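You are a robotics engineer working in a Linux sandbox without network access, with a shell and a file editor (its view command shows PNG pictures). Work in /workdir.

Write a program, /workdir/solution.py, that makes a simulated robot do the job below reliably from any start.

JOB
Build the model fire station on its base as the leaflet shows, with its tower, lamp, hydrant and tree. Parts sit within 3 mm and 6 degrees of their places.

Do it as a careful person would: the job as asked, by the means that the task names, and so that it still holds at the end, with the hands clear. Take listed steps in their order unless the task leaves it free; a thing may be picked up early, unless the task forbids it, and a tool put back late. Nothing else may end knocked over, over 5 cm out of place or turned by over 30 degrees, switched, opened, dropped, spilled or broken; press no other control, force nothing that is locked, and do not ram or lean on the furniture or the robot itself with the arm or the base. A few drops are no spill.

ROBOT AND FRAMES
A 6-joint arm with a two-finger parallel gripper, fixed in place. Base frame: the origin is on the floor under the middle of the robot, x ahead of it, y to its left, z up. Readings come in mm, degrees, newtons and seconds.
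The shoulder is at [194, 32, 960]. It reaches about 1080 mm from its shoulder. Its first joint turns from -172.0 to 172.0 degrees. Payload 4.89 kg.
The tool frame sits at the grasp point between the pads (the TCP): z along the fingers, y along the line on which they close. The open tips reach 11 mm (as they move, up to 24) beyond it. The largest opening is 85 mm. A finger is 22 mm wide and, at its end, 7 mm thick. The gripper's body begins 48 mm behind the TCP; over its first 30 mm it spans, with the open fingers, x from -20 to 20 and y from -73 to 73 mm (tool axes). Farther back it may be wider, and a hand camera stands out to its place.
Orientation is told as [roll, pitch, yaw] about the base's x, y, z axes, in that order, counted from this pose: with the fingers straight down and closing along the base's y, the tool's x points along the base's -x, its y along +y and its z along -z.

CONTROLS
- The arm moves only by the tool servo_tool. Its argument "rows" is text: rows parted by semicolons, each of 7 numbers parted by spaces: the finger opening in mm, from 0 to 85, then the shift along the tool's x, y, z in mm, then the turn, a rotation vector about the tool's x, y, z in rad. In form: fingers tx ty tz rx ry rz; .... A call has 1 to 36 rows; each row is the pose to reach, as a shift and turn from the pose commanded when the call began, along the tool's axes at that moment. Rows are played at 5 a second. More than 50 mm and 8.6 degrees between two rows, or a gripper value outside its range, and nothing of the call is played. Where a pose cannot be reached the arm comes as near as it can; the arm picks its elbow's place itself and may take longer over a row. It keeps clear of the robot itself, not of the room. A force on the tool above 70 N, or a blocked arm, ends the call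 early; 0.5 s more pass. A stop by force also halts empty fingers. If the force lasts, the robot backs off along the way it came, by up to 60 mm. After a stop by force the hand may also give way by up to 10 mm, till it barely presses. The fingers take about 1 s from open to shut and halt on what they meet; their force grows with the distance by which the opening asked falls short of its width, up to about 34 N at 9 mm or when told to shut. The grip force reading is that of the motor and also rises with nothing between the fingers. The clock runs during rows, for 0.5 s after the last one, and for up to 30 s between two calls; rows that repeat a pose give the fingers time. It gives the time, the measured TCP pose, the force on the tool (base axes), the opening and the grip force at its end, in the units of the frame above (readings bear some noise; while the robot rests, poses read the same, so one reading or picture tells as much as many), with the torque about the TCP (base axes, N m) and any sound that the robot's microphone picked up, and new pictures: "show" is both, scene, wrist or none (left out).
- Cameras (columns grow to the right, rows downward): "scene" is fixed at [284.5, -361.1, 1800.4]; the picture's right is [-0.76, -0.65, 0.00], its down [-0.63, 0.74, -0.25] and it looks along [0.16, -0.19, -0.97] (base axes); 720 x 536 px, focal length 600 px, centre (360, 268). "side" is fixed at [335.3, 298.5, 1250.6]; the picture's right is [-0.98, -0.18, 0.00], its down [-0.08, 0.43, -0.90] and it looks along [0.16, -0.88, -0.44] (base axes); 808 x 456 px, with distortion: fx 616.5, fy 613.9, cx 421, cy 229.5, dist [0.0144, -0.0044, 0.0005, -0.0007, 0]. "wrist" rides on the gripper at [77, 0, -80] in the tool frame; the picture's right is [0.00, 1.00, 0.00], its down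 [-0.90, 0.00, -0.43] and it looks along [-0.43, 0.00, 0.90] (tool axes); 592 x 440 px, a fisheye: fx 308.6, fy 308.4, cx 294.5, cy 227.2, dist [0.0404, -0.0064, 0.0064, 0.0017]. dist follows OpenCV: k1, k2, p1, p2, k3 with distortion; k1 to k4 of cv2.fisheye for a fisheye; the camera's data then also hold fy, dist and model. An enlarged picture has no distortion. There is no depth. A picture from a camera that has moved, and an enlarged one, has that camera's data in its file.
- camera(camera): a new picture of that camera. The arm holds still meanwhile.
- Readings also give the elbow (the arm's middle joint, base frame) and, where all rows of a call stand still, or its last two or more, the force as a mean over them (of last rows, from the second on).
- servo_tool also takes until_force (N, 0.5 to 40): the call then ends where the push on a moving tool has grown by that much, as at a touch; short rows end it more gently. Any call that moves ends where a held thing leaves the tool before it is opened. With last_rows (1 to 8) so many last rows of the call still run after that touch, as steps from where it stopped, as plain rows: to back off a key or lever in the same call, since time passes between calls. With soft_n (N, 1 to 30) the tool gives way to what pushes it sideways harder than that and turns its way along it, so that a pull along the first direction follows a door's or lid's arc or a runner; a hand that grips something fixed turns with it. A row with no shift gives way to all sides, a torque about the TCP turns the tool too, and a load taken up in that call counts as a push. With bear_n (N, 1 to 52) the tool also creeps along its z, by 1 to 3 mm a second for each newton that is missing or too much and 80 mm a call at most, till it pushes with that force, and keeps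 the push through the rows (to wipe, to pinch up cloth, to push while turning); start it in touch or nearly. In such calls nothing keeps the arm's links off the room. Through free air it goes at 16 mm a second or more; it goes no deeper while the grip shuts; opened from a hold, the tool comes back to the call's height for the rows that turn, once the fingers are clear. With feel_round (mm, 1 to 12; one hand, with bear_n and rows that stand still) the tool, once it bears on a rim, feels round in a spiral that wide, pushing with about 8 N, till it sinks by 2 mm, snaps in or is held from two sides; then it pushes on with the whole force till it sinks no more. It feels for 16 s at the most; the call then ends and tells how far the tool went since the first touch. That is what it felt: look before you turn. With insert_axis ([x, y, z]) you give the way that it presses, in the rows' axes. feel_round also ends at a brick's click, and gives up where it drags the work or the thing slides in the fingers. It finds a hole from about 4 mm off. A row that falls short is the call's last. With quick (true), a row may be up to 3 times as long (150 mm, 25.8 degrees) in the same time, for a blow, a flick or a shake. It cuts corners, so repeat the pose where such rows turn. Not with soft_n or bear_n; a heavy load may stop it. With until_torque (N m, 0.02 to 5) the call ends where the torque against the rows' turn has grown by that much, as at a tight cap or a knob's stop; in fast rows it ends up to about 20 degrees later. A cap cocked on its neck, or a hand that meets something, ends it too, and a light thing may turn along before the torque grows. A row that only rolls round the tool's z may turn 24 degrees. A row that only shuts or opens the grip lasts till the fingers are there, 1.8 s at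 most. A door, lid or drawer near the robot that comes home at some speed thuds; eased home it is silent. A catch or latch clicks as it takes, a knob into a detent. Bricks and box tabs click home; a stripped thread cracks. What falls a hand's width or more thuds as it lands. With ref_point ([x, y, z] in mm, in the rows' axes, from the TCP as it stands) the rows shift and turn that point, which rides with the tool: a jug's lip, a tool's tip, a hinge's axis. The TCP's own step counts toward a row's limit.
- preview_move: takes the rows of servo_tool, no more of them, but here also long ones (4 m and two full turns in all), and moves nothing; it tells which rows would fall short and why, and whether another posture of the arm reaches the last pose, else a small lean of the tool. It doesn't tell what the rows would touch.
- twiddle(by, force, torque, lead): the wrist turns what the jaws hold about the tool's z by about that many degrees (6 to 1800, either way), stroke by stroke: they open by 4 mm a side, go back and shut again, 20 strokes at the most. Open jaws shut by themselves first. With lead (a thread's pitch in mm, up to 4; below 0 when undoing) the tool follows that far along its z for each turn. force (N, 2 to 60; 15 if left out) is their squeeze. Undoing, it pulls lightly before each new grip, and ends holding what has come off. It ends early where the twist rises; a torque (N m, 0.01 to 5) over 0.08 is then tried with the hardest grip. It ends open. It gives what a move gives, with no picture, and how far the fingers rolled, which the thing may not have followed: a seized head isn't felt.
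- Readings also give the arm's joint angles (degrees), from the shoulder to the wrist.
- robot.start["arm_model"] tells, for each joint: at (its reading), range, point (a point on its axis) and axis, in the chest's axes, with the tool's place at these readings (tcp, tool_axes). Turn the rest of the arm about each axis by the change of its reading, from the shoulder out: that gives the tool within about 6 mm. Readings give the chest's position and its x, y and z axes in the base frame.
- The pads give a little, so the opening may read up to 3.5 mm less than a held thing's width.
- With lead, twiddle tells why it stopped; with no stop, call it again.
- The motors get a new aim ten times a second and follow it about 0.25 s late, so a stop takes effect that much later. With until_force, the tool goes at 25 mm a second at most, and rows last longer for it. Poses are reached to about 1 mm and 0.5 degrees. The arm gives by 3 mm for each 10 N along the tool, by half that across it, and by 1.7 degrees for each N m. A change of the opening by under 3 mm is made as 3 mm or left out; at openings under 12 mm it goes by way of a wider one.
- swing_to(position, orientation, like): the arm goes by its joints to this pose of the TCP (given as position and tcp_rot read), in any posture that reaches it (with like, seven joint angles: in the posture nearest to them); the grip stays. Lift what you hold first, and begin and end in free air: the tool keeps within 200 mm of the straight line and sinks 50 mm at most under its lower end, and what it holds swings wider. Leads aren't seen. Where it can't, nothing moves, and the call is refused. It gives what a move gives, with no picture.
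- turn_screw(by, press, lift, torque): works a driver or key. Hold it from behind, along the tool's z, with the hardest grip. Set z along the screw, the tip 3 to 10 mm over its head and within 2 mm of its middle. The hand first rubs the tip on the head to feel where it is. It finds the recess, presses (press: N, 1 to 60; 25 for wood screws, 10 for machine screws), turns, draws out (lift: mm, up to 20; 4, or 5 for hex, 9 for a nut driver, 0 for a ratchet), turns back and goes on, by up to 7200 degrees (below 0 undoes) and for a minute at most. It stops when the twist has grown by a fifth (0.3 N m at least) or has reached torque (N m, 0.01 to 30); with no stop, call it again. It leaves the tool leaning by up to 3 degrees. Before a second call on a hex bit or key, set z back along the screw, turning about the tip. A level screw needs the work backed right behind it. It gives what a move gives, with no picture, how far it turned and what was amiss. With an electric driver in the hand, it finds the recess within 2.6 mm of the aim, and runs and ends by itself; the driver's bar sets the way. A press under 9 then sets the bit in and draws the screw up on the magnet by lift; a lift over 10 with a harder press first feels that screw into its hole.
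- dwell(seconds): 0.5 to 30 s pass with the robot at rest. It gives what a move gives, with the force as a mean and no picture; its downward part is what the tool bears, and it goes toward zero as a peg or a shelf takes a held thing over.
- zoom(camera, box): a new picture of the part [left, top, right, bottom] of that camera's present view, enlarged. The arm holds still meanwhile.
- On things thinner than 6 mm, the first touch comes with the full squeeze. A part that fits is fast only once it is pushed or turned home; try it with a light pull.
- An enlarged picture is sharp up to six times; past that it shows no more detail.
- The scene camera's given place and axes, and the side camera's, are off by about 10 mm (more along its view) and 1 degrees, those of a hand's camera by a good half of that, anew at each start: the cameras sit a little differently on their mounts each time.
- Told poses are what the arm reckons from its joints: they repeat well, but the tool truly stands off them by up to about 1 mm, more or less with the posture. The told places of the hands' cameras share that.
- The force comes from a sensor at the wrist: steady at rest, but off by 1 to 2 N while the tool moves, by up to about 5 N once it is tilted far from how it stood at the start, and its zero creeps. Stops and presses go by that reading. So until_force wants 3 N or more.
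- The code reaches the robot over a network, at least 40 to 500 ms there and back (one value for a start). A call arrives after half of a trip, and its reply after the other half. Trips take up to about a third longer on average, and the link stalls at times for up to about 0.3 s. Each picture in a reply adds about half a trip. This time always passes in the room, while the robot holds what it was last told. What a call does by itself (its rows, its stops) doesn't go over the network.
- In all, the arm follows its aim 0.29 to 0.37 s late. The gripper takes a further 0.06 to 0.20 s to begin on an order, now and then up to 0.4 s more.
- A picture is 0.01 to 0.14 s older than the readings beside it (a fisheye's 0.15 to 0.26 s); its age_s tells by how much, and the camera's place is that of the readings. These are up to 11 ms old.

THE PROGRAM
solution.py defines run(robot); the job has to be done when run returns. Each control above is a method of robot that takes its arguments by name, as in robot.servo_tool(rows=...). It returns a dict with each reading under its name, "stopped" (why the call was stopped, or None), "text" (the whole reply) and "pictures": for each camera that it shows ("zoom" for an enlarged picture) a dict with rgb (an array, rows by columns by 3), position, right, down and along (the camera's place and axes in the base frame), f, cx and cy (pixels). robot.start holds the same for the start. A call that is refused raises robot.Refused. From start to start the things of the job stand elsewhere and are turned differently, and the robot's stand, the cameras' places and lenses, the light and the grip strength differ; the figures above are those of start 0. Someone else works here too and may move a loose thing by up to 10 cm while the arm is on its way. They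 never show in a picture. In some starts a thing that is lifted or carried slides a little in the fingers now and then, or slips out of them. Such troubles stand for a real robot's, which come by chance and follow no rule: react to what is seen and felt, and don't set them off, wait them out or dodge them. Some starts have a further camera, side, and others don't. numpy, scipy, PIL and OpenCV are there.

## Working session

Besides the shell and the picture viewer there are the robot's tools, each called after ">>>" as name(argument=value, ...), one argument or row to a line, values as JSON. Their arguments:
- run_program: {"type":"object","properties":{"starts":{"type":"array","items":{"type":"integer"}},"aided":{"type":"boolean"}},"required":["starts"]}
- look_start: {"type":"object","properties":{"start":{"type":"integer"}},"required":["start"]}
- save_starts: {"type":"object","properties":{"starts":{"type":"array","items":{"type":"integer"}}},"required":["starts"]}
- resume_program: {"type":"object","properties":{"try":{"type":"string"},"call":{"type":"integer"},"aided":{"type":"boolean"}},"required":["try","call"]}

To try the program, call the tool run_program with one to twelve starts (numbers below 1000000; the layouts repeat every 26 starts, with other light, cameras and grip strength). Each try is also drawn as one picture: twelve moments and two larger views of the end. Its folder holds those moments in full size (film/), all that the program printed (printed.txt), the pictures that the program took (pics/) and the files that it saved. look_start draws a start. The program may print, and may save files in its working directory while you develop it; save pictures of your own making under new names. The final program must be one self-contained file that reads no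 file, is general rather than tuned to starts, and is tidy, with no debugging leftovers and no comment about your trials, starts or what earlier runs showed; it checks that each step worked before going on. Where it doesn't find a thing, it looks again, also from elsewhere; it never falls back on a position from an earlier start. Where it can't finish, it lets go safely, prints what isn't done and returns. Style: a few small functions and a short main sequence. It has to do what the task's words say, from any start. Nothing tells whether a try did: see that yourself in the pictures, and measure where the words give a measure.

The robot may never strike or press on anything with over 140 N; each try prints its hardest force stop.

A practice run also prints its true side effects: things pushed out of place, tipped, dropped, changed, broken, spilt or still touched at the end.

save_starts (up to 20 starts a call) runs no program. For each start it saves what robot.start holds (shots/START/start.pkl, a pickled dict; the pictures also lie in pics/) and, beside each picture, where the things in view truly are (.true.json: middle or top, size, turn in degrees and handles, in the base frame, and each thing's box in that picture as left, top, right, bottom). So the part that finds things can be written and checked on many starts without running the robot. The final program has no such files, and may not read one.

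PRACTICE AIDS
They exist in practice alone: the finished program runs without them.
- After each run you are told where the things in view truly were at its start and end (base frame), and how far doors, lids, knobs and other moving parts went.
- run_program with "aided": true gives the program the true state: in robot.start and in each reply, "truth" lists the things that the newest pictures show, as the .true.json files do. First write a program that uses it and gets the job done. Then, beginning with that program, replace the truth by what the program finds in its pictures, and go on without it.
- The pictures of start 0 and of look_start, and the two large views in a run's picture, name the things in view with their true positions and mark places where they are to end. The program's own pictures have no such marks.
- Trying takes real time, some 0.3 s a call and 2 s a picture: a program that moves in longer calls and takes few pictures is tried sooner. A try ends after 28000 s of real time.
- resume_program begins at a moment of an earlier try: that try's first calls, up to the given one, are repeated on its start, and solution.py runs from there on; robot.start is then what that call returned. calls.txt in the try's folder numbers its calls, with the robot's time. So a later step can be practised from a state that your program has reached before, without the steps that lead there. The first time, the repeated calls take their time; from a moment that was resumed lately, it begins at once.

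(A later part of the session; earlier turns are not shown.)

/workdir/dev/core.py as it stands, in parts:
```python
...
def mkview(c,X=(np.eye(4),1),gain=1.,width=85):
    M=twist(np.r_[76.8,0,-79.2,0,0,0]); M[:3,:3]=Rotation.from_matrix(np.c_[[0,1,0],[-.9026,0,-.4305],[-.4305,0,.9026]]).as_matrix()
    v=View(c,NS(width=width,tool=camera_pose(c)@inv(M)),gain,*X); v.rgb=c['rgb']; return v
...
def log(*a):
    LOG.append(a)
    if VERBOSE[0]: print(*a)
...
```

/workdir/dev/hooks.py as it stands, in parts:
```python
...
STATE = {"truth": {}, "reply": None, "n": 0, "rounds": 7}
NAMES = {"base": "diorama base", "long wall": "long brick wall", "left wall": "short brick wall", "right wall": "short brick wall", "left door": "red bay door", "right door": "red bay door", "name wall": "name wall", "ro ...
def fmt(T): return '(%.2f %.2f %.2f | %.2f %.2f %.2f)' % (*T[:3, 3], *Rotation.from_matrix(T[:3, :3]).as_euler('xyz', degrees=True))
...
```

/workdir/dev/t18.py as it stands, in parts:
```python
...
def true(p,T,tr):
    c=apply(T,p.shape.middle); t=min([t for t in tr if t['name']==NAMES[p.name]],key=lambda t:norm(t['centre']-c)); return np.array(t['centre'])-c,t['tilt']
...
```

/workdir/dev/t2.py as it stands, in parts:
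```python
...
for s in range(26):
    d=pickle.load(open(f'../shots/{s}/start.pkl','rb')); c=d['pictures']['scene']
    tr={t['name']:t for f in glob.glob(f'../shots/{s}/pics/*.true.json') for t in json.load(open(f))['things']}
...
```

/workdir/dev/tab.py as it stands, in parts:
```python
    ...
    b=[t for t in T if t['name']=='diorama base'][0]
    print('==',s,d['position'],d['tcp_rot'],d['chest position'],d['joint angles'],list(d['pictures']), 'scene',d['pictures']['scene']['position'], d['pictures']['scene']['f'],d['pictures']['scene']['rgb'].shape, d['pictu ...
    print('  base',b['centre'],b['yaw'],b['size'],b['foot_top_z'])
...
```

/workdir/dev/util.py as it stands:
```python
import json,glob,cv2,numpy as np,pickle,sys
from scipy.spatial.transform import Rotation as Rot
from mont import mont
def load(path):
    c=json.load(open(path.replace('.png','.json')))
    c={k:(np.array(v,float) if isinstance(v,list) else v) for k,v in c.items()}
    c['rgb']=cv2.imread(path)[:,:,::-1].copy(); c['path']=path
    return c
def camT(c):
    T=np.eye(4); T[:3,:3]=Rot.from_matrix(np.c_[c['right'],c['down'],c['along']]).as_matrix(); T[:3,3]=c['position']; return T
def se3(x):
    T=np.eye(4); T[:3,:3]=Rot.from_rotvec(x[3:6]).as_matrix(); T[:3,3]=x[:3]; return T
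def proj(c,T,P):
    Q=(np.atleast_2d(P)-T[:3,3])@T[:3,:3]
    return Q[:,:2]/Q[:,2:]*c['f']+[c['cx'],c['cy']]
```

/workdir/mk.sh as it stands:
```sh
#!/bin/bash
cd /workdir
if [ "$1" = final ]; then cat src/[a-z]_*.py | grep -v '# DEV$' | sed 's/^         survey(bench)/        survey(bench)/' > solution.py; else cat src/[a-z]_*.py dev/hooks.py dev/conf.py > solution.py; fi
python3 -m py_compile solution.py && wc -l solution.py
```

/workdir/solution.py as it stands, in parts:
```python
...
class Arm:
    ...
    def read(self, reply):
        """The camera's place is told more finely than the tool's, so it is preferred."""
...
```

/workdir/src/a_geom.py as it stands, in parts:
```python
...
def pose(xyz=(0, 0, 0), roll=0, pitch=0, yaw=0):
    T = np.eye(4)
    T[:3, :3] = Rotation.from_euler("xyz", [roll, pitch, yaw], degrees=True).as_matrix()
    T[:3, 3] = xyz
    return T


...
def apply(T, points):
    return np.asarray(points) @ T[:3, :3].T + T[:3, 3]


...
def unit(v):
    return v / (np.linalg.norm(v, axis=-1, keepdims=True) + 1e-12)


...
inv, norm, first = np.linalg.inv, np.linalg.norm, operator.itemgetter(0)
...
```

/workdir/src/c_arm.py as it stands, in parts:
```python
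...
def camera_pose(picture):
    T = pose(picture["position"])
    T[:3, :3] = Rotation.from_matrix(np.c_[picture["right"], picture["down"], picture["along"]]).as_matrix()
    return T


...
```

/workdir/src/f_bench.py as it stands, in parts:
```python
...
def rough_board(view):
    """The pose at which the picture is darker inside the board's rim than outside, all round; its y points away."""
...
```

```bash
cd /workdir/dev && cat > t31.py <<'EOF'
# camera conditions of saved starts, and the rough board
from core import *
rows=[]
for s in sorted(int(os.path.basename(p)) for p in glob.glob('../shots/*')):
    if s<1000: continue
    st=pickle.load(open(f'../shots/{s}/start.pkl','rb')); w=st['pictures']['wrist']; sc=st['pictures']['scene']
    B=rough_board(mkview(sc)); tr=json.load(open(f'../shots/{s}/pics/000_scene.true.json')); tr=tr if isinstance(tr,list) else tr['things']
    lw=[t for t in tr if t['name']=='long brick wall'][0]; true=pose(np.r_[lw['centre'][:2],748],yaw=lw['yaw'])@pose((245,-130,0))
    C=camera_pose(w)
    def at(P):
        l=apply(inv(C)@true,P); a=np.arctan2(norm(l[:,:2],axis=1),l[:,2])[:,None]
        p=(unit(l[:,:2])*a*(1+w['dist'][0]*a**2)*w['f']+(w['cx'],w['cy'])).astype(int)
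        return p[(p>2).all(1)&(p<np.subtract(w['rgb'].shape[1::-1],3)).all(1)]
    im=np.float32(w['rgb']); g=im.mean(2); top=np.percentile(im.reshape(-1,3),90,axis=0)
    noise=np.median(abs(g-cv2.GaussianBlur(g,(0,0),1)))
    g1,g2=(norm(np.gradient(cv2.GaussianBlur(g,(0,0),k)),axis=0) for k in (.5,2)); sharp=np.percentile(g1,99.7)/np.percentile(g2,99.7)
    rows.append((s,top.max(),np.log(top[0]/top[2]),np.log(top[1]**2/top[0]/top[2]),noise,sharp,(im.max(2)>250).mean(),w['f'],norm((B-true)[:2,3])))
R=np.array(rows)
for k,n in enumerate('bright warm green noise sharp clipped f rough'.split(),1):
    o=R[np.argsort(R[:,k])]; print('%-8s'%n,'low',' '.join('%d:%.2f'%(r[0],r[k]) for r in o[:4]),'| median %.2f | high'%np.median(R[:,k]),' '.join('%d:%.2f'%(r[0],r[k]) for r in o[-4:]))
EOF
timeout 570 python3 t31.py
```

```text
bright   low 1036:126.00 1067:149.00 1051:153.00 1014:155.00 | median 188.50 | high 1063:223.00 1090:224.00 1001:227.00 1032:247.00
warm     low 1043:0.06 1051:0.16 1084:0.16 1088:0.17 | median 0.27 | high 1087:0.34 1007:0.35 1066:0.35 1090:0.37
green    low 1099:0.01 1013:0.02 1078:0.02 1008:0.02 | median 0.06 | high 1040:0.10 1046:0.10 1026:0.10 1043:0.13
noise    low 1061:0.45 1003:0.45 1089:0.47 1046:0.48 | median 0.78 | high 1043:1.38 1049:1.38 1050:1.47 1031:1.53
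sharp    low 1078:1.69 1080:1.70 1003:1.79 1046:1.80 | median 2.21 | high 1071:2.60 1057:2.60 1075:2.62 1050:2.74
clipped  low 1002:0.00 1007:0.00 1006:0.00 1005:0.00 | median 0.00 | high 1071:0.02 1074:0.02 1001:0.04 1032:0.09
f        low 1000:308.60 1001:308.60 1002:308.60 1003:308.60 | median 308.60 | high 1096:308.60 1097:308.60 1098:308.60 1099:308.60
rough    low 1069:1.11 1000:4.25 1049:4.90 1081:5.49 | median 18.34 | high 1070:46.19 1098:46.80 1002:48.59 1097:50.50
```

```bash
cd /workdir && cat dev/conf.py && ./mk.sh && awk 'length>120 && !/DEV$/' src/*.py
```

```text
DROP, SEED, RESUME, ONLY_SURVEY, ALARM = {}, 0, None, False, False
1487 solution.py
```

>>> run_program(
  starts=[413,414,1036,1032,1043,1090,1031,1050,1078,1080],
  aided=true,
)

```text
start 413: the program ran to its end; ended at 1553 s after 647 calls; force stops 0; side effects: none; picture: runs/054_start413/film.png
truly, at the start (base frame, mm): diorama base middle [646.0, -428.0, 803.0], turned -89.0 degrees; long brick wall middle [715.0, -182.0, 790.0], turned -89.0 degrees; short brick wall middle [641.0, -228.0, 790.0], turned -89.0 degrees; short brick wall middle [639.0, -128.0, 790.0], turned -89.0 degrees; red bay door middle [564.0, -229.0, 774.0], turned -89.0 degrees; red bay door middle [562.0, -129.0, 774.0], turned -89.0 degrees; name wall middle [492.0, -365.0, 764.0], turned -89.0 degrees; station roof middle [730.0, -710.0, 761.0], turned 6.0 degrees; hose tower middle [466.0, -511.0, 803.0], turned 4.0 degrees; belfry middle [496.0, -752.0, 767.0], turned 77.0 degrees; green spire middle [463.0, -574.0, 765.0], turned 93.0 degrees; street lamp middle [610.0, -636.0, 782.0], turned 17.0 degrees; hydrant middle [467.0, -305.0, 757.0], turned -145.0 degrees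; model tree middle [424.0, -446.0, 783.0], turned 2.0 degrees; black work board middle [588.0, -429.0, 749.0], turned -89.0 degrees
truly, at the end (base frame, mm): diorama base middle [587.0, -408.0, 803.0], turned -87.0 degrees; long brick wall middle [648.0, -370.0, 810.0], turned -87.0 degrees; short brick wall middle [606.0, -302.0, 810.0], turned 3.0 degrees; short brick wall middle [613.0, -442.0, 810.0], turned 3.0 degrees; red bay door middle [569.0, -339.0, 794.0], turned -87.0 degrees; red bay door middle [573.0, -409.0, 794.0], turned -87.0 degrees; name wall middle [571.0, -374.0, 836.0], turned -87.0 degrees; station roof middle [609.0, -372.0, 865.0], turned -87.0 degrees; hose tower middle [634.0, -498.0, 823.0], turned 3.0 degrees; belfry middle [634.0, -498.0, 891.0], turned 3.0 degrees; green spire middle [634.0, -498.0, 920.0], turned -177.0 degrees; street lamp middle [522.0, -299.0, 802.0], turned -31.0 degrees; hydrant middle [528.0, -455.0, 777.0], turned -170.0 degrees; model tree middle [548.0, -506.0, 803.0], turned 3.0 degrees; black work board middle [588.0, -429.0, 749.0], turned -89.0 degrees; leaflet middle [907.0, -300.0, 873.0], turned -85.0 degrees
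Looking again: the arm was stopped on its way, or lost what it held
Looking again: the right wall does not go down onto its place
Not done: nothing

start 414: the program ran to its end; ended at 1209 s after 439 calls; force stops 0; side effects: none; picture: runs/054_start414/film.png
truly, at the start (base frame, mm): diorama base middle [644.0, -515.0, 803.0], turned -90.0 degrees; long brick wall middle [715.0, -270.0, 790.0], turned -90.0 degrees; short brick wall middle [640.0, -315.0, 790.0], turned -90.0 degrees; short brick wall middle [640.0, -215.0, 790.0], turned -90.0 degrees; red bay door middle [563.0, -315.0, 774.0], turned -90.0 degrees; red bay door middle [563.0, -215.0, 774.0], turned -90.0 degrees; name wall middle [491.0, -451.0, 764.0], turned -90.0 degrees; station roof middle [688.0, -765.0, 761.0], turned -87.0 degrees; hose tower middle [464.0, -679.0, 803.0], turned 180.0 degrees; belfry middle [498.0, -604.0, 767.0], turned -170.0 degrees; green spire middle [403.0, -834.0, 763.0], turned -132.0 degrees; street lamp middle [540.0, -867.0, 782.0], turned -133.0 degrees; hydrant middle [458.0, -511.0, 757.0], turned 56.0 degrees; model tree middle [598.0, -848.0, 783.0], turned -86.0 degrees
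truly, at the end (base frame, mm): diorama base middle [644.0, -515.0, 803.0], turned -90.0 degrees; long brick wall middle [706.0, -480.0, 810.0], turned -90.0 degrees; short brick wall middle [667.0, -410.0, 810.0], turned 0.0 degrees; short brick wall middle [668.0, -550.0, 810.0], turned 1.0 degrees; red bay door middle [629.0, -445.0, 794.0], turned -89.0 degrees; red bay door middle [630.0, -515.0, 794.0], turned -90.0 degrees; name wall middle [629.0, -480.0, 836.0], turned -90.0 degrees; station roof middle [668.0, -480.0, 865.0], turned -90.0 degrees; hose tower middle [687.0, -607.0, 823.0], turned -180.0 degrees; belfry middle [687.0, -607.0, 891.0], turned -179.0 degrees; green spire middle [687.0, -606.0, 920.0], turned -179.0 degrees; street lamp middle [584.0, -403.0, 802.0], turned -137.0 degrees; hydrant middle [583.0, -559.0, 777.0], turned 21.0 degrees; model tree middle [601.0, -611.0, 803.0], turned 3.0 degrees; black work board middle [586.0, -515.0, 749.0], turned -90.0 degrees; leaflet middle [911.0, -496.0, 873.0], turned -98.0 degrees
Not done: nothing

start 1036: the program ran to its end; ended at 1329 s after 504 calls; force stops 0; side effects: none; picture: runs/054_start1036/film.png
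truly, at the start (base frame, mm): diorama base middle [558.0, -526.0, 803.0], turned -84.0 degrees; long brick wall middle [619.0, -302.0, 790.0], turned -90.0 degrees; short brick wall middle [544.0, -347.0, 790.0], turned -90.0 degrees; short brick wall middle [544.0, -247.0, 790.0], turned -90.0 degrees; red bay door middle [467.0, -347.0, 774.0], turned -90.0 degrees; red bay door middle [467.0, -247.0, 774.0], turned -90.0 degrees; name wall middle [394.0, -482.0, 764.0], turned -90.0 degrees; station roof middle [584.0, -870.0, 761.0], turned 79.0 degrees; hose tower middle [386.0, -786.0, 803.0], turned -24.0 degrees; belfry middle [474.0, -745.0, 767.0], turned 142.0 degrees; green spire middle [417.0, -899.0, 765.0], turned -173.0 degrees; street lamp middle [387.0, -385.0, 782.0], turned -28.0 degrees; hydrant middle [429.0, -554.0, 757.0], turned 23.0 degrees; model tree middle [429.0, -680.0, 783.0], turned 175.0 degrees
truly, at the end (base frame, mm): diorama base middle [558.0, -526.0, 803.0], turned -84.0 degrees; long brick wall middle [617.0, -485.0, 810.0], turned -84.0 degrees; short brick wall middle [571.0, -419.0, 810.0], turned 6.0 degrees; short brick wall middle [585.0, -558.0, 810.0], turned 6.0 degrees; red bay door middle [536.0, -458.0, 794.0], turned -85.0 degrees; red bay door middle [543.0, -527.0, 794.0], turned -84.0 degrees; name wall middle [539.0, -493.0, 836.0], turned -84.0 degrees; station roof middle [578.0, -489.0, 865.0], turned 96.0 degrees; hose tower middle [610.0, -613.0, 823.0], turned 6.0 degrees; belfry middle [610.0, -613.0, 891.0], turned 96.0 degrees; green spire middle [610.0, -613.0, 920.0], turned 96.0 degrees; street lamp middle [487.0, -421.0, 802.0], turned -6.0 degrees; hydrant middle [501.0, -576.0, 777.0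], turned 68.0 degrees; model tree middle [524.0, -626.0, 803.0], turned 116.0 degrees; black work board middle [489.0, -547.0, 749.0], turned -90.0 degrees; leaflet middle [797.0, -587.0, 873.0], turned -93.0 degrees
Looking again: the arm was stopped on its way, or lost what it held
Looking again: the spire is not where it was
Not done: nothing

start 1032: the program ran to its end; ended at 1013 s after 430 calls; force stops 0; side effects: none; picture: runs/054_start1032/film.png
truly, at the start (base frame, mm): diorama base middle [499.0, -452.0, 803.0], turned -90.0 degrees; long brick wall middle [572.0, -208.0, 790.0], turned -90.0 degrees; short brick wall middle [497.0, -252.0, 790.0], turned -90.0 degrees; short brick wall middle [497.0, -152.0, 790.0], turned -90.0 degrees; red bay door middle [420.0, -252.0, 774.0], turned -90.0 degrees; red bay door middle [420.0, -152.0, 774.0], turned -90.0 degrees; name wall middle [346.0, -386.0, 764.0], turned -90.0 degrees; station roof middle [597.0, -734.0, 761.0], turned -179.0 degrees; hose tower middle [287.0, -518.0, 803.0], turned 4.0 degrees; belfry middle [471.0, -680.0, 767.0], turned -107.0 degrees; green spire middle [275.0, -403.0, 765.0], turned -159.0 degrees; street lamp middle [341.0, -766.0, 782.0], turned 97.0 degrees; hydrant middle [464.0, -625.0, 757.0], turned -127.0 degrees; model tree middle [305.0, -624.0, 783.0], turned -17.0 degrees; black work board middle [441.0, -452.0, 749.0], turned -90.0 degrees
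truly, at the end (base frame, mm): diorama base middle [499.0, -452.0, 803.0], turned -90.0 degrees; long brick wall middle [561.0, -418.0, 810.0], turned -90.0 degrees; short brick wall middle [522.0, -347.0, 810.0], turned 0.0 degrees; short brick wall middle [522.0, -488.0, 810.0], turned 0.0 degrees; red bay door middle [484.0, -382.0, 794.0], turned -90.0 degrees; red bay door middle [484.0, -452.0, 794.0], turned -90.0 degrees; name wall middle [484.0, -417.0, 836.0], turned -90.0 degrees; station roof middle [522.0, -418.0, 865.0], turned 90.0 degrees; hose tower middle [540.0, -545.0, 823.0], turned 90.0 degrees; belfry middle [541.0, -545.0, 891.0], turned -90.0 degrees; green spire middle [540.0, -545.0, 920.0], turned -90.0 degrees; street lamp middle [440.0, -340.0, 802.0], turned -123.0 degrees; hydrant middle [436.0, -496.0, 777.0], turned 117.0 degrees; model tree middle [454.0, -548.0, 803.0], turned -10.0 degrees; leaflet middle [774.0, -380.0, 873.0], turned -82.0 degrees; black work board middle [441.0, -452.0, 749.0], turned -90.0 degrees
Not done: nothing

start 1043: the program ran to its end; ended at 1051 s after 433 calls; force stops 0; side effects: none; picture: runs/054_start1043/film.png
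truly, at the start (base frame, mm): diorama base middle [547.0, -547.0, 803.0], turned -90.0 degrees; long brick wall middle [619.0, -302.0, 790.0], turned -90.0 degrees; short brick wall middle [544.0, -347.0, 790.0], turned -90.0 degrees; short brick wall middle [544.0, -247.0, 790.0], turned -90.0 degrees; red bay door middle [467.0, -347.0, 774.0], turned -90.0 degrees; red bay door middle [467.0, -247.0, 774.0], turned -90.0 degrees; name wall middle [394.0, -482.0, 764.0], turned -90.0 degrees; station roof middle [593.0, -865.0, 761.0], turned 107.0 degrees; hose tower middle [431.0, -920.0, 803.0], turned -8.0 degrees; belfry middle [327.0, -758.0, 767.0], turned -94.0 degrees; green spire middle [408.0, -656.0, 765.0], turned -32.0 degrees; street lamp middle [400.0, -357.0, 782.0], turned 17.0 degrees; hydrant middle [308.0, -612.0, 749.0], turned -153.0 degrees; model tree middle [354.0, -404.0, 783.0], turned -8.0 degrees
truly, at the end (base frame, mm): diorama base middle [547.0, -547.0, 803.0], turned -90.0 degrees; long brick wall middle [610.0, -512.0, 810.0], turned -90.0 degrees; short brick wall middle [570.0, -442.0, 810.0], turned 0.0 degrees; short brick wall middle [571.0, -582.0, 810.0], turned 0.0 degrees; red bay door middle [533.0, -477.0, 794.0], turned -90.0 degrees; red bay door middle [533.0, -547.0, 794.0], turned -90.0 degrees; name wall middle [532.0, -512.0, 836.0], turned -90.0 degrees; station roof middle [570.0, -512.0, 865.0], turned 90.0 degrees; hose tower middle [589.0, -639.0, 823.0], turned 0.0 degrees; belfry middle [589.0, -639.0, 891.0], turned 180.0 degrees; green spire middle [589.0, -639.0, 920.0], turned 0.0 degrees; street lamp middle [487.0, -435.0, 802.0], turned 55.0 degrees; hydrant middle [485.0, -591.0, 777.0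], turned -161.0 degrees; model tree middle [503.0, -643.0, 803.0], turned -133.0 degrees; black work board middle [489.0, -547.0, 749.0], turned -90.0 degrees; leaflet middle [818.0, -607.0, 873.0], turned -78.0 degrees
Not done: nothing

start 1090: the program ran to its end; ended at 1630 s after 514 calls; force stops 0; side effects: none; picture: runs/054_start1090/film.png
truly, at the start (base frame, mm): diorama base middle [645.0, -515.0, 803.0], turned -90.0 degrees; long brick wall middle [715.0, -269.0, 790.0], turned -90.0 degrees; short brick wall middle [640.0, -315.0, 790.0], turned -90.0 degrees; short brick wall middle [640.0, -215.0, 790.0], turned -90.0 degrees; red bay door middle [563.0, -315.0, 774.0], turned -90.0 degrees; red bay door middle [563.0, -215.0, 774.0], turned -90.0 degrees; name wall middle [491.0, -451.0, 764.0], turned -90.0 degrees; station roof middle [688.0, -765.0, 761.0], turned -87.0 degrees; hose tower middle [464.0, -679.0, 803.0], turned 180.0 degrees; belfry middle [498.0, -604.0, 767.0], turned -170.0 degrees; green spire middle [404.0, -834.0, 763.0], turned -132.0 degrees; street lamp middle [541.0, -866.0, 782.0], turned -133.0 degrees; hydrant middle [459.0, -511.0, 757.0], turned 56.0 degrees; model tree middle [598.0, -848.0, 783.0], turned -86.0 degrees
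truly, at the end (base frame, mm): diorama base middle [645.0, -515.0, 803.0], turned -90.0 degrees; long brick wall middle [707.0, -480.0, 810.0], turned -90.0 degrees; short brick wall middle [668.0, -410.0, 810.0], turned 0.0 degrees; short brick wall middle [669.0, -550.0, 810.0], turned 0.0 degrees; red bay door middle [629.0, -445.0, 794.0], turned -89.0 degrees; red bay door middle [630.0, -515.0, 794.0], turned -90.0 degrees; name wall middle [630.0, -480.0, 836.0], turned -90.0 degrees; station roof middle [668.0, -480.0, 865.0], turned -90.0 degrees; hose tower middle [687.0, -607.0, 823.0], turned -180.0 degrees; belfry middle [687.0, -607.0, 891.0], turned 90.0 degrees; green spire middle [687.0, -607.0, 920.0], turned -180.0 degrees; street lamp middle [584.0, -403.0, 802.0], turned -65.0 degrees; hydrant middle [583.0, -559.0, 777.0], turned 18.0 degrees; model tree middle [601.0, -611.0, 803.0], turned 39.0 degrees; black work board middle [587.0, -515.0, 749.0], turned -90.0 degrees; leaflet middle [911.0, -495.0, 873.0], turned -98.0 degrees
Looking again: the belfry is not where it was
Looking again: the arm was stopped on its way, or lost what it held
Not done: nothing

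start 1031: the program ran to its end; ended at 1393 s after 531 calls; force stops 0; side effects: none; picture: runs/054_start1031/film.png
truly, at the start (base frame, mm): diorama base middle [597.0, -397.0, 803.0], turned -90.0 degrees; long brick wall middle [669.0, -152.0, 790.0], turned -90.0 degrees; short brick wall middle [594.0, -197.0, 790.0], turned -90.0 degrees; short brick wall middle [594.0, -97.0, 790.0], turned -90.0 degrees; red bay door middle [517.0, -197.0, 774.0], turned -90.0 degrees; red bay door middle [517.0, -97.0, 774.0], turned -90.0 degrees; name wall middle [444.0, -332.0, 764.0], turned -90.0 degrees; station roof middle [622.0, -696.0, 761.0], turned 105.0 degrees; hose tower middle [480.0, -649.0, 803.0], turned -140.0 degrees; belfry middle [385.0, -585.0, 767.0], turned 162.0 degrees; green spire middle [356.0, -696.0, 763.0], turned 157.0 degrees; street lamp middle [375.0, -531.0, 782.0], turned -168.0 degrees; hydrant middle [362.0, -497.0, 749.0], turned 96.0 degrees; model tree middle [391.0, -381.0, 783.0], turned -68.0 degrees; black work board middle [539.0, -397.0, 749.0], turned -90.0 degrees
truly, at the end (base frame, mm): diorama base middle [597.0, -397.0, 803.0], turned -90.0 degrees; long brick wall middle [659.0, -362.0, 810.0], turned -90.0 degrees; short brick wall middle [621.0, -292.0, 810.0], turned 0.0 degrees; short brick wall middle [621.0, -432.0, 810.0], turned 0.0 degrees; red bay door middle [582.0, -327.0, 794.0], turned -91.0 degrees; red bay door middle [582.0, -397.0, 794.0], turned -90.0 degrees; name wall middle [582.0, -362.0, 836.0], turned -90.0 degrees; station roof middle [621.0, -362.0, 865.0], turned 90.0 degrees; hose tower middle [639.0, -488.0, 823.0], turned -90.0 degrees; belfry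 middle [639.0, -489.0, 891.0], turned -180.0 degrees; green spire middle [639.0, -489.0, 920.0], turned 90.0 degrees; street lamp middle [537.0, -285.0, 802.0], turned -125.0 degrees; hydrant middle [535.0, -441.0, 777.0], turned 69.0 degrees; model tree middle [554.0, -493.0, 803.0], turned -128.0 degrees; black work board middle [539.0, -397.0, 749.0], turned -90.0 degrees; leaflet middle [858.0, -486.0, 873.0], turned -95.0 degrees
Looking again: the tree does not go down onto its place
Not done: nothing

start 1050: the program ran to its end; ended at 1021 s after 429 calls; force stops 0; side effects: none; picture: runs/054_start1050/film.png
truly, at the start (base frame, mm): diorama base middle [494.0, -512.0, 803.0], turned -90.0 degrees; long brick wall middle [566.0, -267.0, 790.0], turned -90.0 degrees; short brick wall middle [491.0, -312.0, 790.0], turned -90.0 degrees; short brick wall middle [492.0, -212.0, 790.0], turned -90.0 degrees; red bay door middle [414.0, -312.0, 774.0], turned -90.0 degrees; red bay door middle [415.0, -212.0, 774.0], turned -90.0 degrees; name wall middle [341.0, -447.0, 764.0], turned -90.0 degrees; station roof middle [487.0, -847.0, 761.0], turned 125.0 degrees; hose tower middle [300.0, -836.0, 803.0], turned 94.0 degrees; belfry middle [280.0, -747.0, 767.0], turned -1.0 degrees; green spire middle [292.0, -564.0, 765.0], turned 107.0 degrees; street lamp middle [293.0, -633.0, 782.0], turned -137.0 degrees; hydrant middle [291.0, -304.0, 757.0], turned -129.0 degrees; model tree middle [378.0, -453.0, 783.0], turned 74.0 degrees; black work board middle [436.0, -512.0, 749.0], turned -90.0 degrees; leaflet middle [725.0, -537.0, 873.0], turned -91.0 degrees
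truly, at the end (base frame, mm): diorama base middle [494.0, -512.0, 803.0], turned -90.0 degrees; long brick wall middle [557.0, -477.0, 810.0], turned -90.0 degrees; short brick wall middle [518.0, -407.0, 810.0], turned 0.0 degrees; short brick wall middle [518.0, -547.0, 810.0], turned 0.0 degrees; red bay door middle [480.0, -442.0, 794.0], turned -90.0 degrees; red bay door middle [480.0, -512.0, 794.0], turned -90.0 degrees; name wall middle [480.0, -477.0, 836.0], turned -90.0 degrees; station roof middle [518.0, -477.0, 865.0], turned 90.0 degrees; hose tower middle [536.0, -604.0, 823.0], turned 90.0 degrees; belfry middle [536.0, -604.0, 891.0], turned -90.0 degrees; green spire middle [537.0, -604.0, 920.0], turned 90.0 degrees; street lamp middle [435.0, -400.0, 802.0], turned -54.0 degrees; hydrant middle [432.0, -556.0, 777.0], turned 17.0 degrees; model tree middle [451.0, -608.0, 803.0], turned 56.0 degrees; leaflet middle [725.0, -537.0, 873.0], turned -91.0 degrees; black work board middle [436.0, -512.0, 749.0], turned -90.0 degrees
Not done: nothing

start 1078: the program ran to its end; ended at 1164 s after 469 calls; force stops 0; side effects: none; picture: runs/054_start1078/film.png
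truly, at the start (base frame, mm): diorama base middle [550.0, -447.0, 803.0], turned -90.0 degrees; long brick wall middle [621.0, -202.0, 790.0], turned -90.0 degrees; short brick wall middle [546.0, -247.0, 790.0], turned -90.0 degrees; short brick wall middle [546.0, -147.0, 790.0], turned -90.0 degrees; red bay door middle [469.0, -247.0, 774.0], turned -90.0 degrees; red bay door middle [469.0, -147.0, 774.0], turned -90.0 degrees; name wall middle [396.0, -382.0, 764.0], turned -90.0 degrees; station roof middle [592.0, -697.0, 761.0], turned -87.0 degrees; hose tower middle [358.0, -570.0, 803.0], turned 92.0 degrees; belfry middle [396.0, -785.0, 767.0], turned -157.0 degrees; green spire middle [368.0, -649.0, 765.0], turned -118.0 degrees; street lamp middle [374.0, -184.0, 782.0], turned -55.0 degrees; hydrant middle [323.0, -728.0, 757.0], turned 168.0 degrees; model tree middle [348.0, -468.0, 783.0], turned -21.0 degrees
truly, at the end (base frame, mm): diorama base middle [550.0, -447.0, 803.0], turned -90.0 degrees; long brick wall middle [612.0, -412.0, 810.0], turned -90.0 degrees; short brick wall middle [573.0, -342.0, 810.0], turned 0.0 degrees; short brick wall middle [573.0, -482.0, 810.0], turned 0.0 degrees; red bay door middle [535.0, -377.0, 794.0], turned -90.0 degrees; red bay door middle [535.0, -448.0, 794.0], turned -90.0 degrees; name wall middle [534.0, -412.0, 836.0], turned -90.0 degrees; station roof middle [573.0, -412.0, 865.0], turned -90.0 degrees; hose tower middle [592.0, -539.0, 823.0], turned 0.0 degrees; belfry middle [592.0, -539.0, 891.0], turned 90.0 degrees; green spire middle [592.0, -539.0, 920.0], turned 0.0 degrees; street lamp middle [489.0, -335.0, 802.0], turned 14.0 degrees; hydrant middle [488.0, -491.0, 777.0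], turned 40.0 degrees; model tree middle [506.0, -543.0, 803.0], turned -59.0 degrees; black work board middle [492.0, -447.0, 749.0], turned -90.0 degrees; leaflet middle [791.0, -417.0, 873.0], turned -90.0 degrees
Looking again: the spire slipped out of the fingers
Not done: nothing

start 1080: the program ran to its end; ended at 1112 s after 432 calls; force stops 0; side effects: none; picture: runs/054_start1080/film.png
truly, at the start (base frame, mm): diorama base middle [597.0, -347.0, 803.0], turned -90.0 degrees; long brick wall middle [669.0, -102.0, 790.0], turned -90.0 degrees; short brick wall middle [594.0, -147.0, 790.0], turned -90.0 degrees; short brick wall middle [594.0, -47.0, 790.0], turned -90.0 degrees; red bay door middle [517.0, -147.0, 774.0], turned -90.0 degrees; red bay door middle [517.0, -47.0, 774.0], turned -90.0 degrees; name wall middle [444.0, -282.0, 764.0], turned -90.0 degrees; station roof middle [704.0, -644.0, 761.0], turned -14.0 degrees; hose tower middle [556.0, -533.0, 803.0], turned 32.0 degrees; belfry middle [480.0, -383.0, 767.0], turned 66.0 degrees; green spire middle [454.0, -457.0, 765.0], turned 77.0 degrees; street lamp middle [360.0, -527.0, 774.0], turned -64.0 degrees; hydrant middle [408.0, -285.0, 757.0], turned 159.0 degrees; model tree middle [423.0, -649.0, 783.0], turned 112.0 degrees
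truly, at the end (base frame, mm): diorama base middle [597.0, -347.0, 803.0], turned -90.0 degrees; long brick wall middle [659.0, -312.0, 810.0], turned -90.0 degrees; short brick wall middle [621.0, -242.0, 810.0], turned 0.0 degrees; short brick wall middle [621.0, -382.0, 810.0], turned 0.0 degrees; red bay door middle [582.0, -277.0, 794.0], turned -90.0 degrees; red bay door middle [582.0, -347.0, 794.0], turned -90.0 degrees; name wall middle [582.0, -312.0, 836.0], turned -90.0 degrees; station roof middle [621.0, -312.0, 865.0], turned -90.0 degrees; hose tower middle [639.0, -439.0, 823.0], turned 90.0 degrees; belfry middle [639.0, -439.0, 891.0], turned 0.0 degrees; green spire middle [639.0, -439.0, 920.0], turned 180.0 degrees; street lamp middle [537.0, -235.0, 802.0], turned 63.0 degrees; hydrant middle [535.0, -391.0, 777.0], turned 120.0 degrees; model tree middle [553.0, -443.0, 803.0], turned -64.0 degrees; leaflet middle [853.0, -254.0, 873.0], turned -93.0 degrees; black work board middle [539.0, -347.0, 749.0], turned -90.0 degrees
Not done: nothing
```

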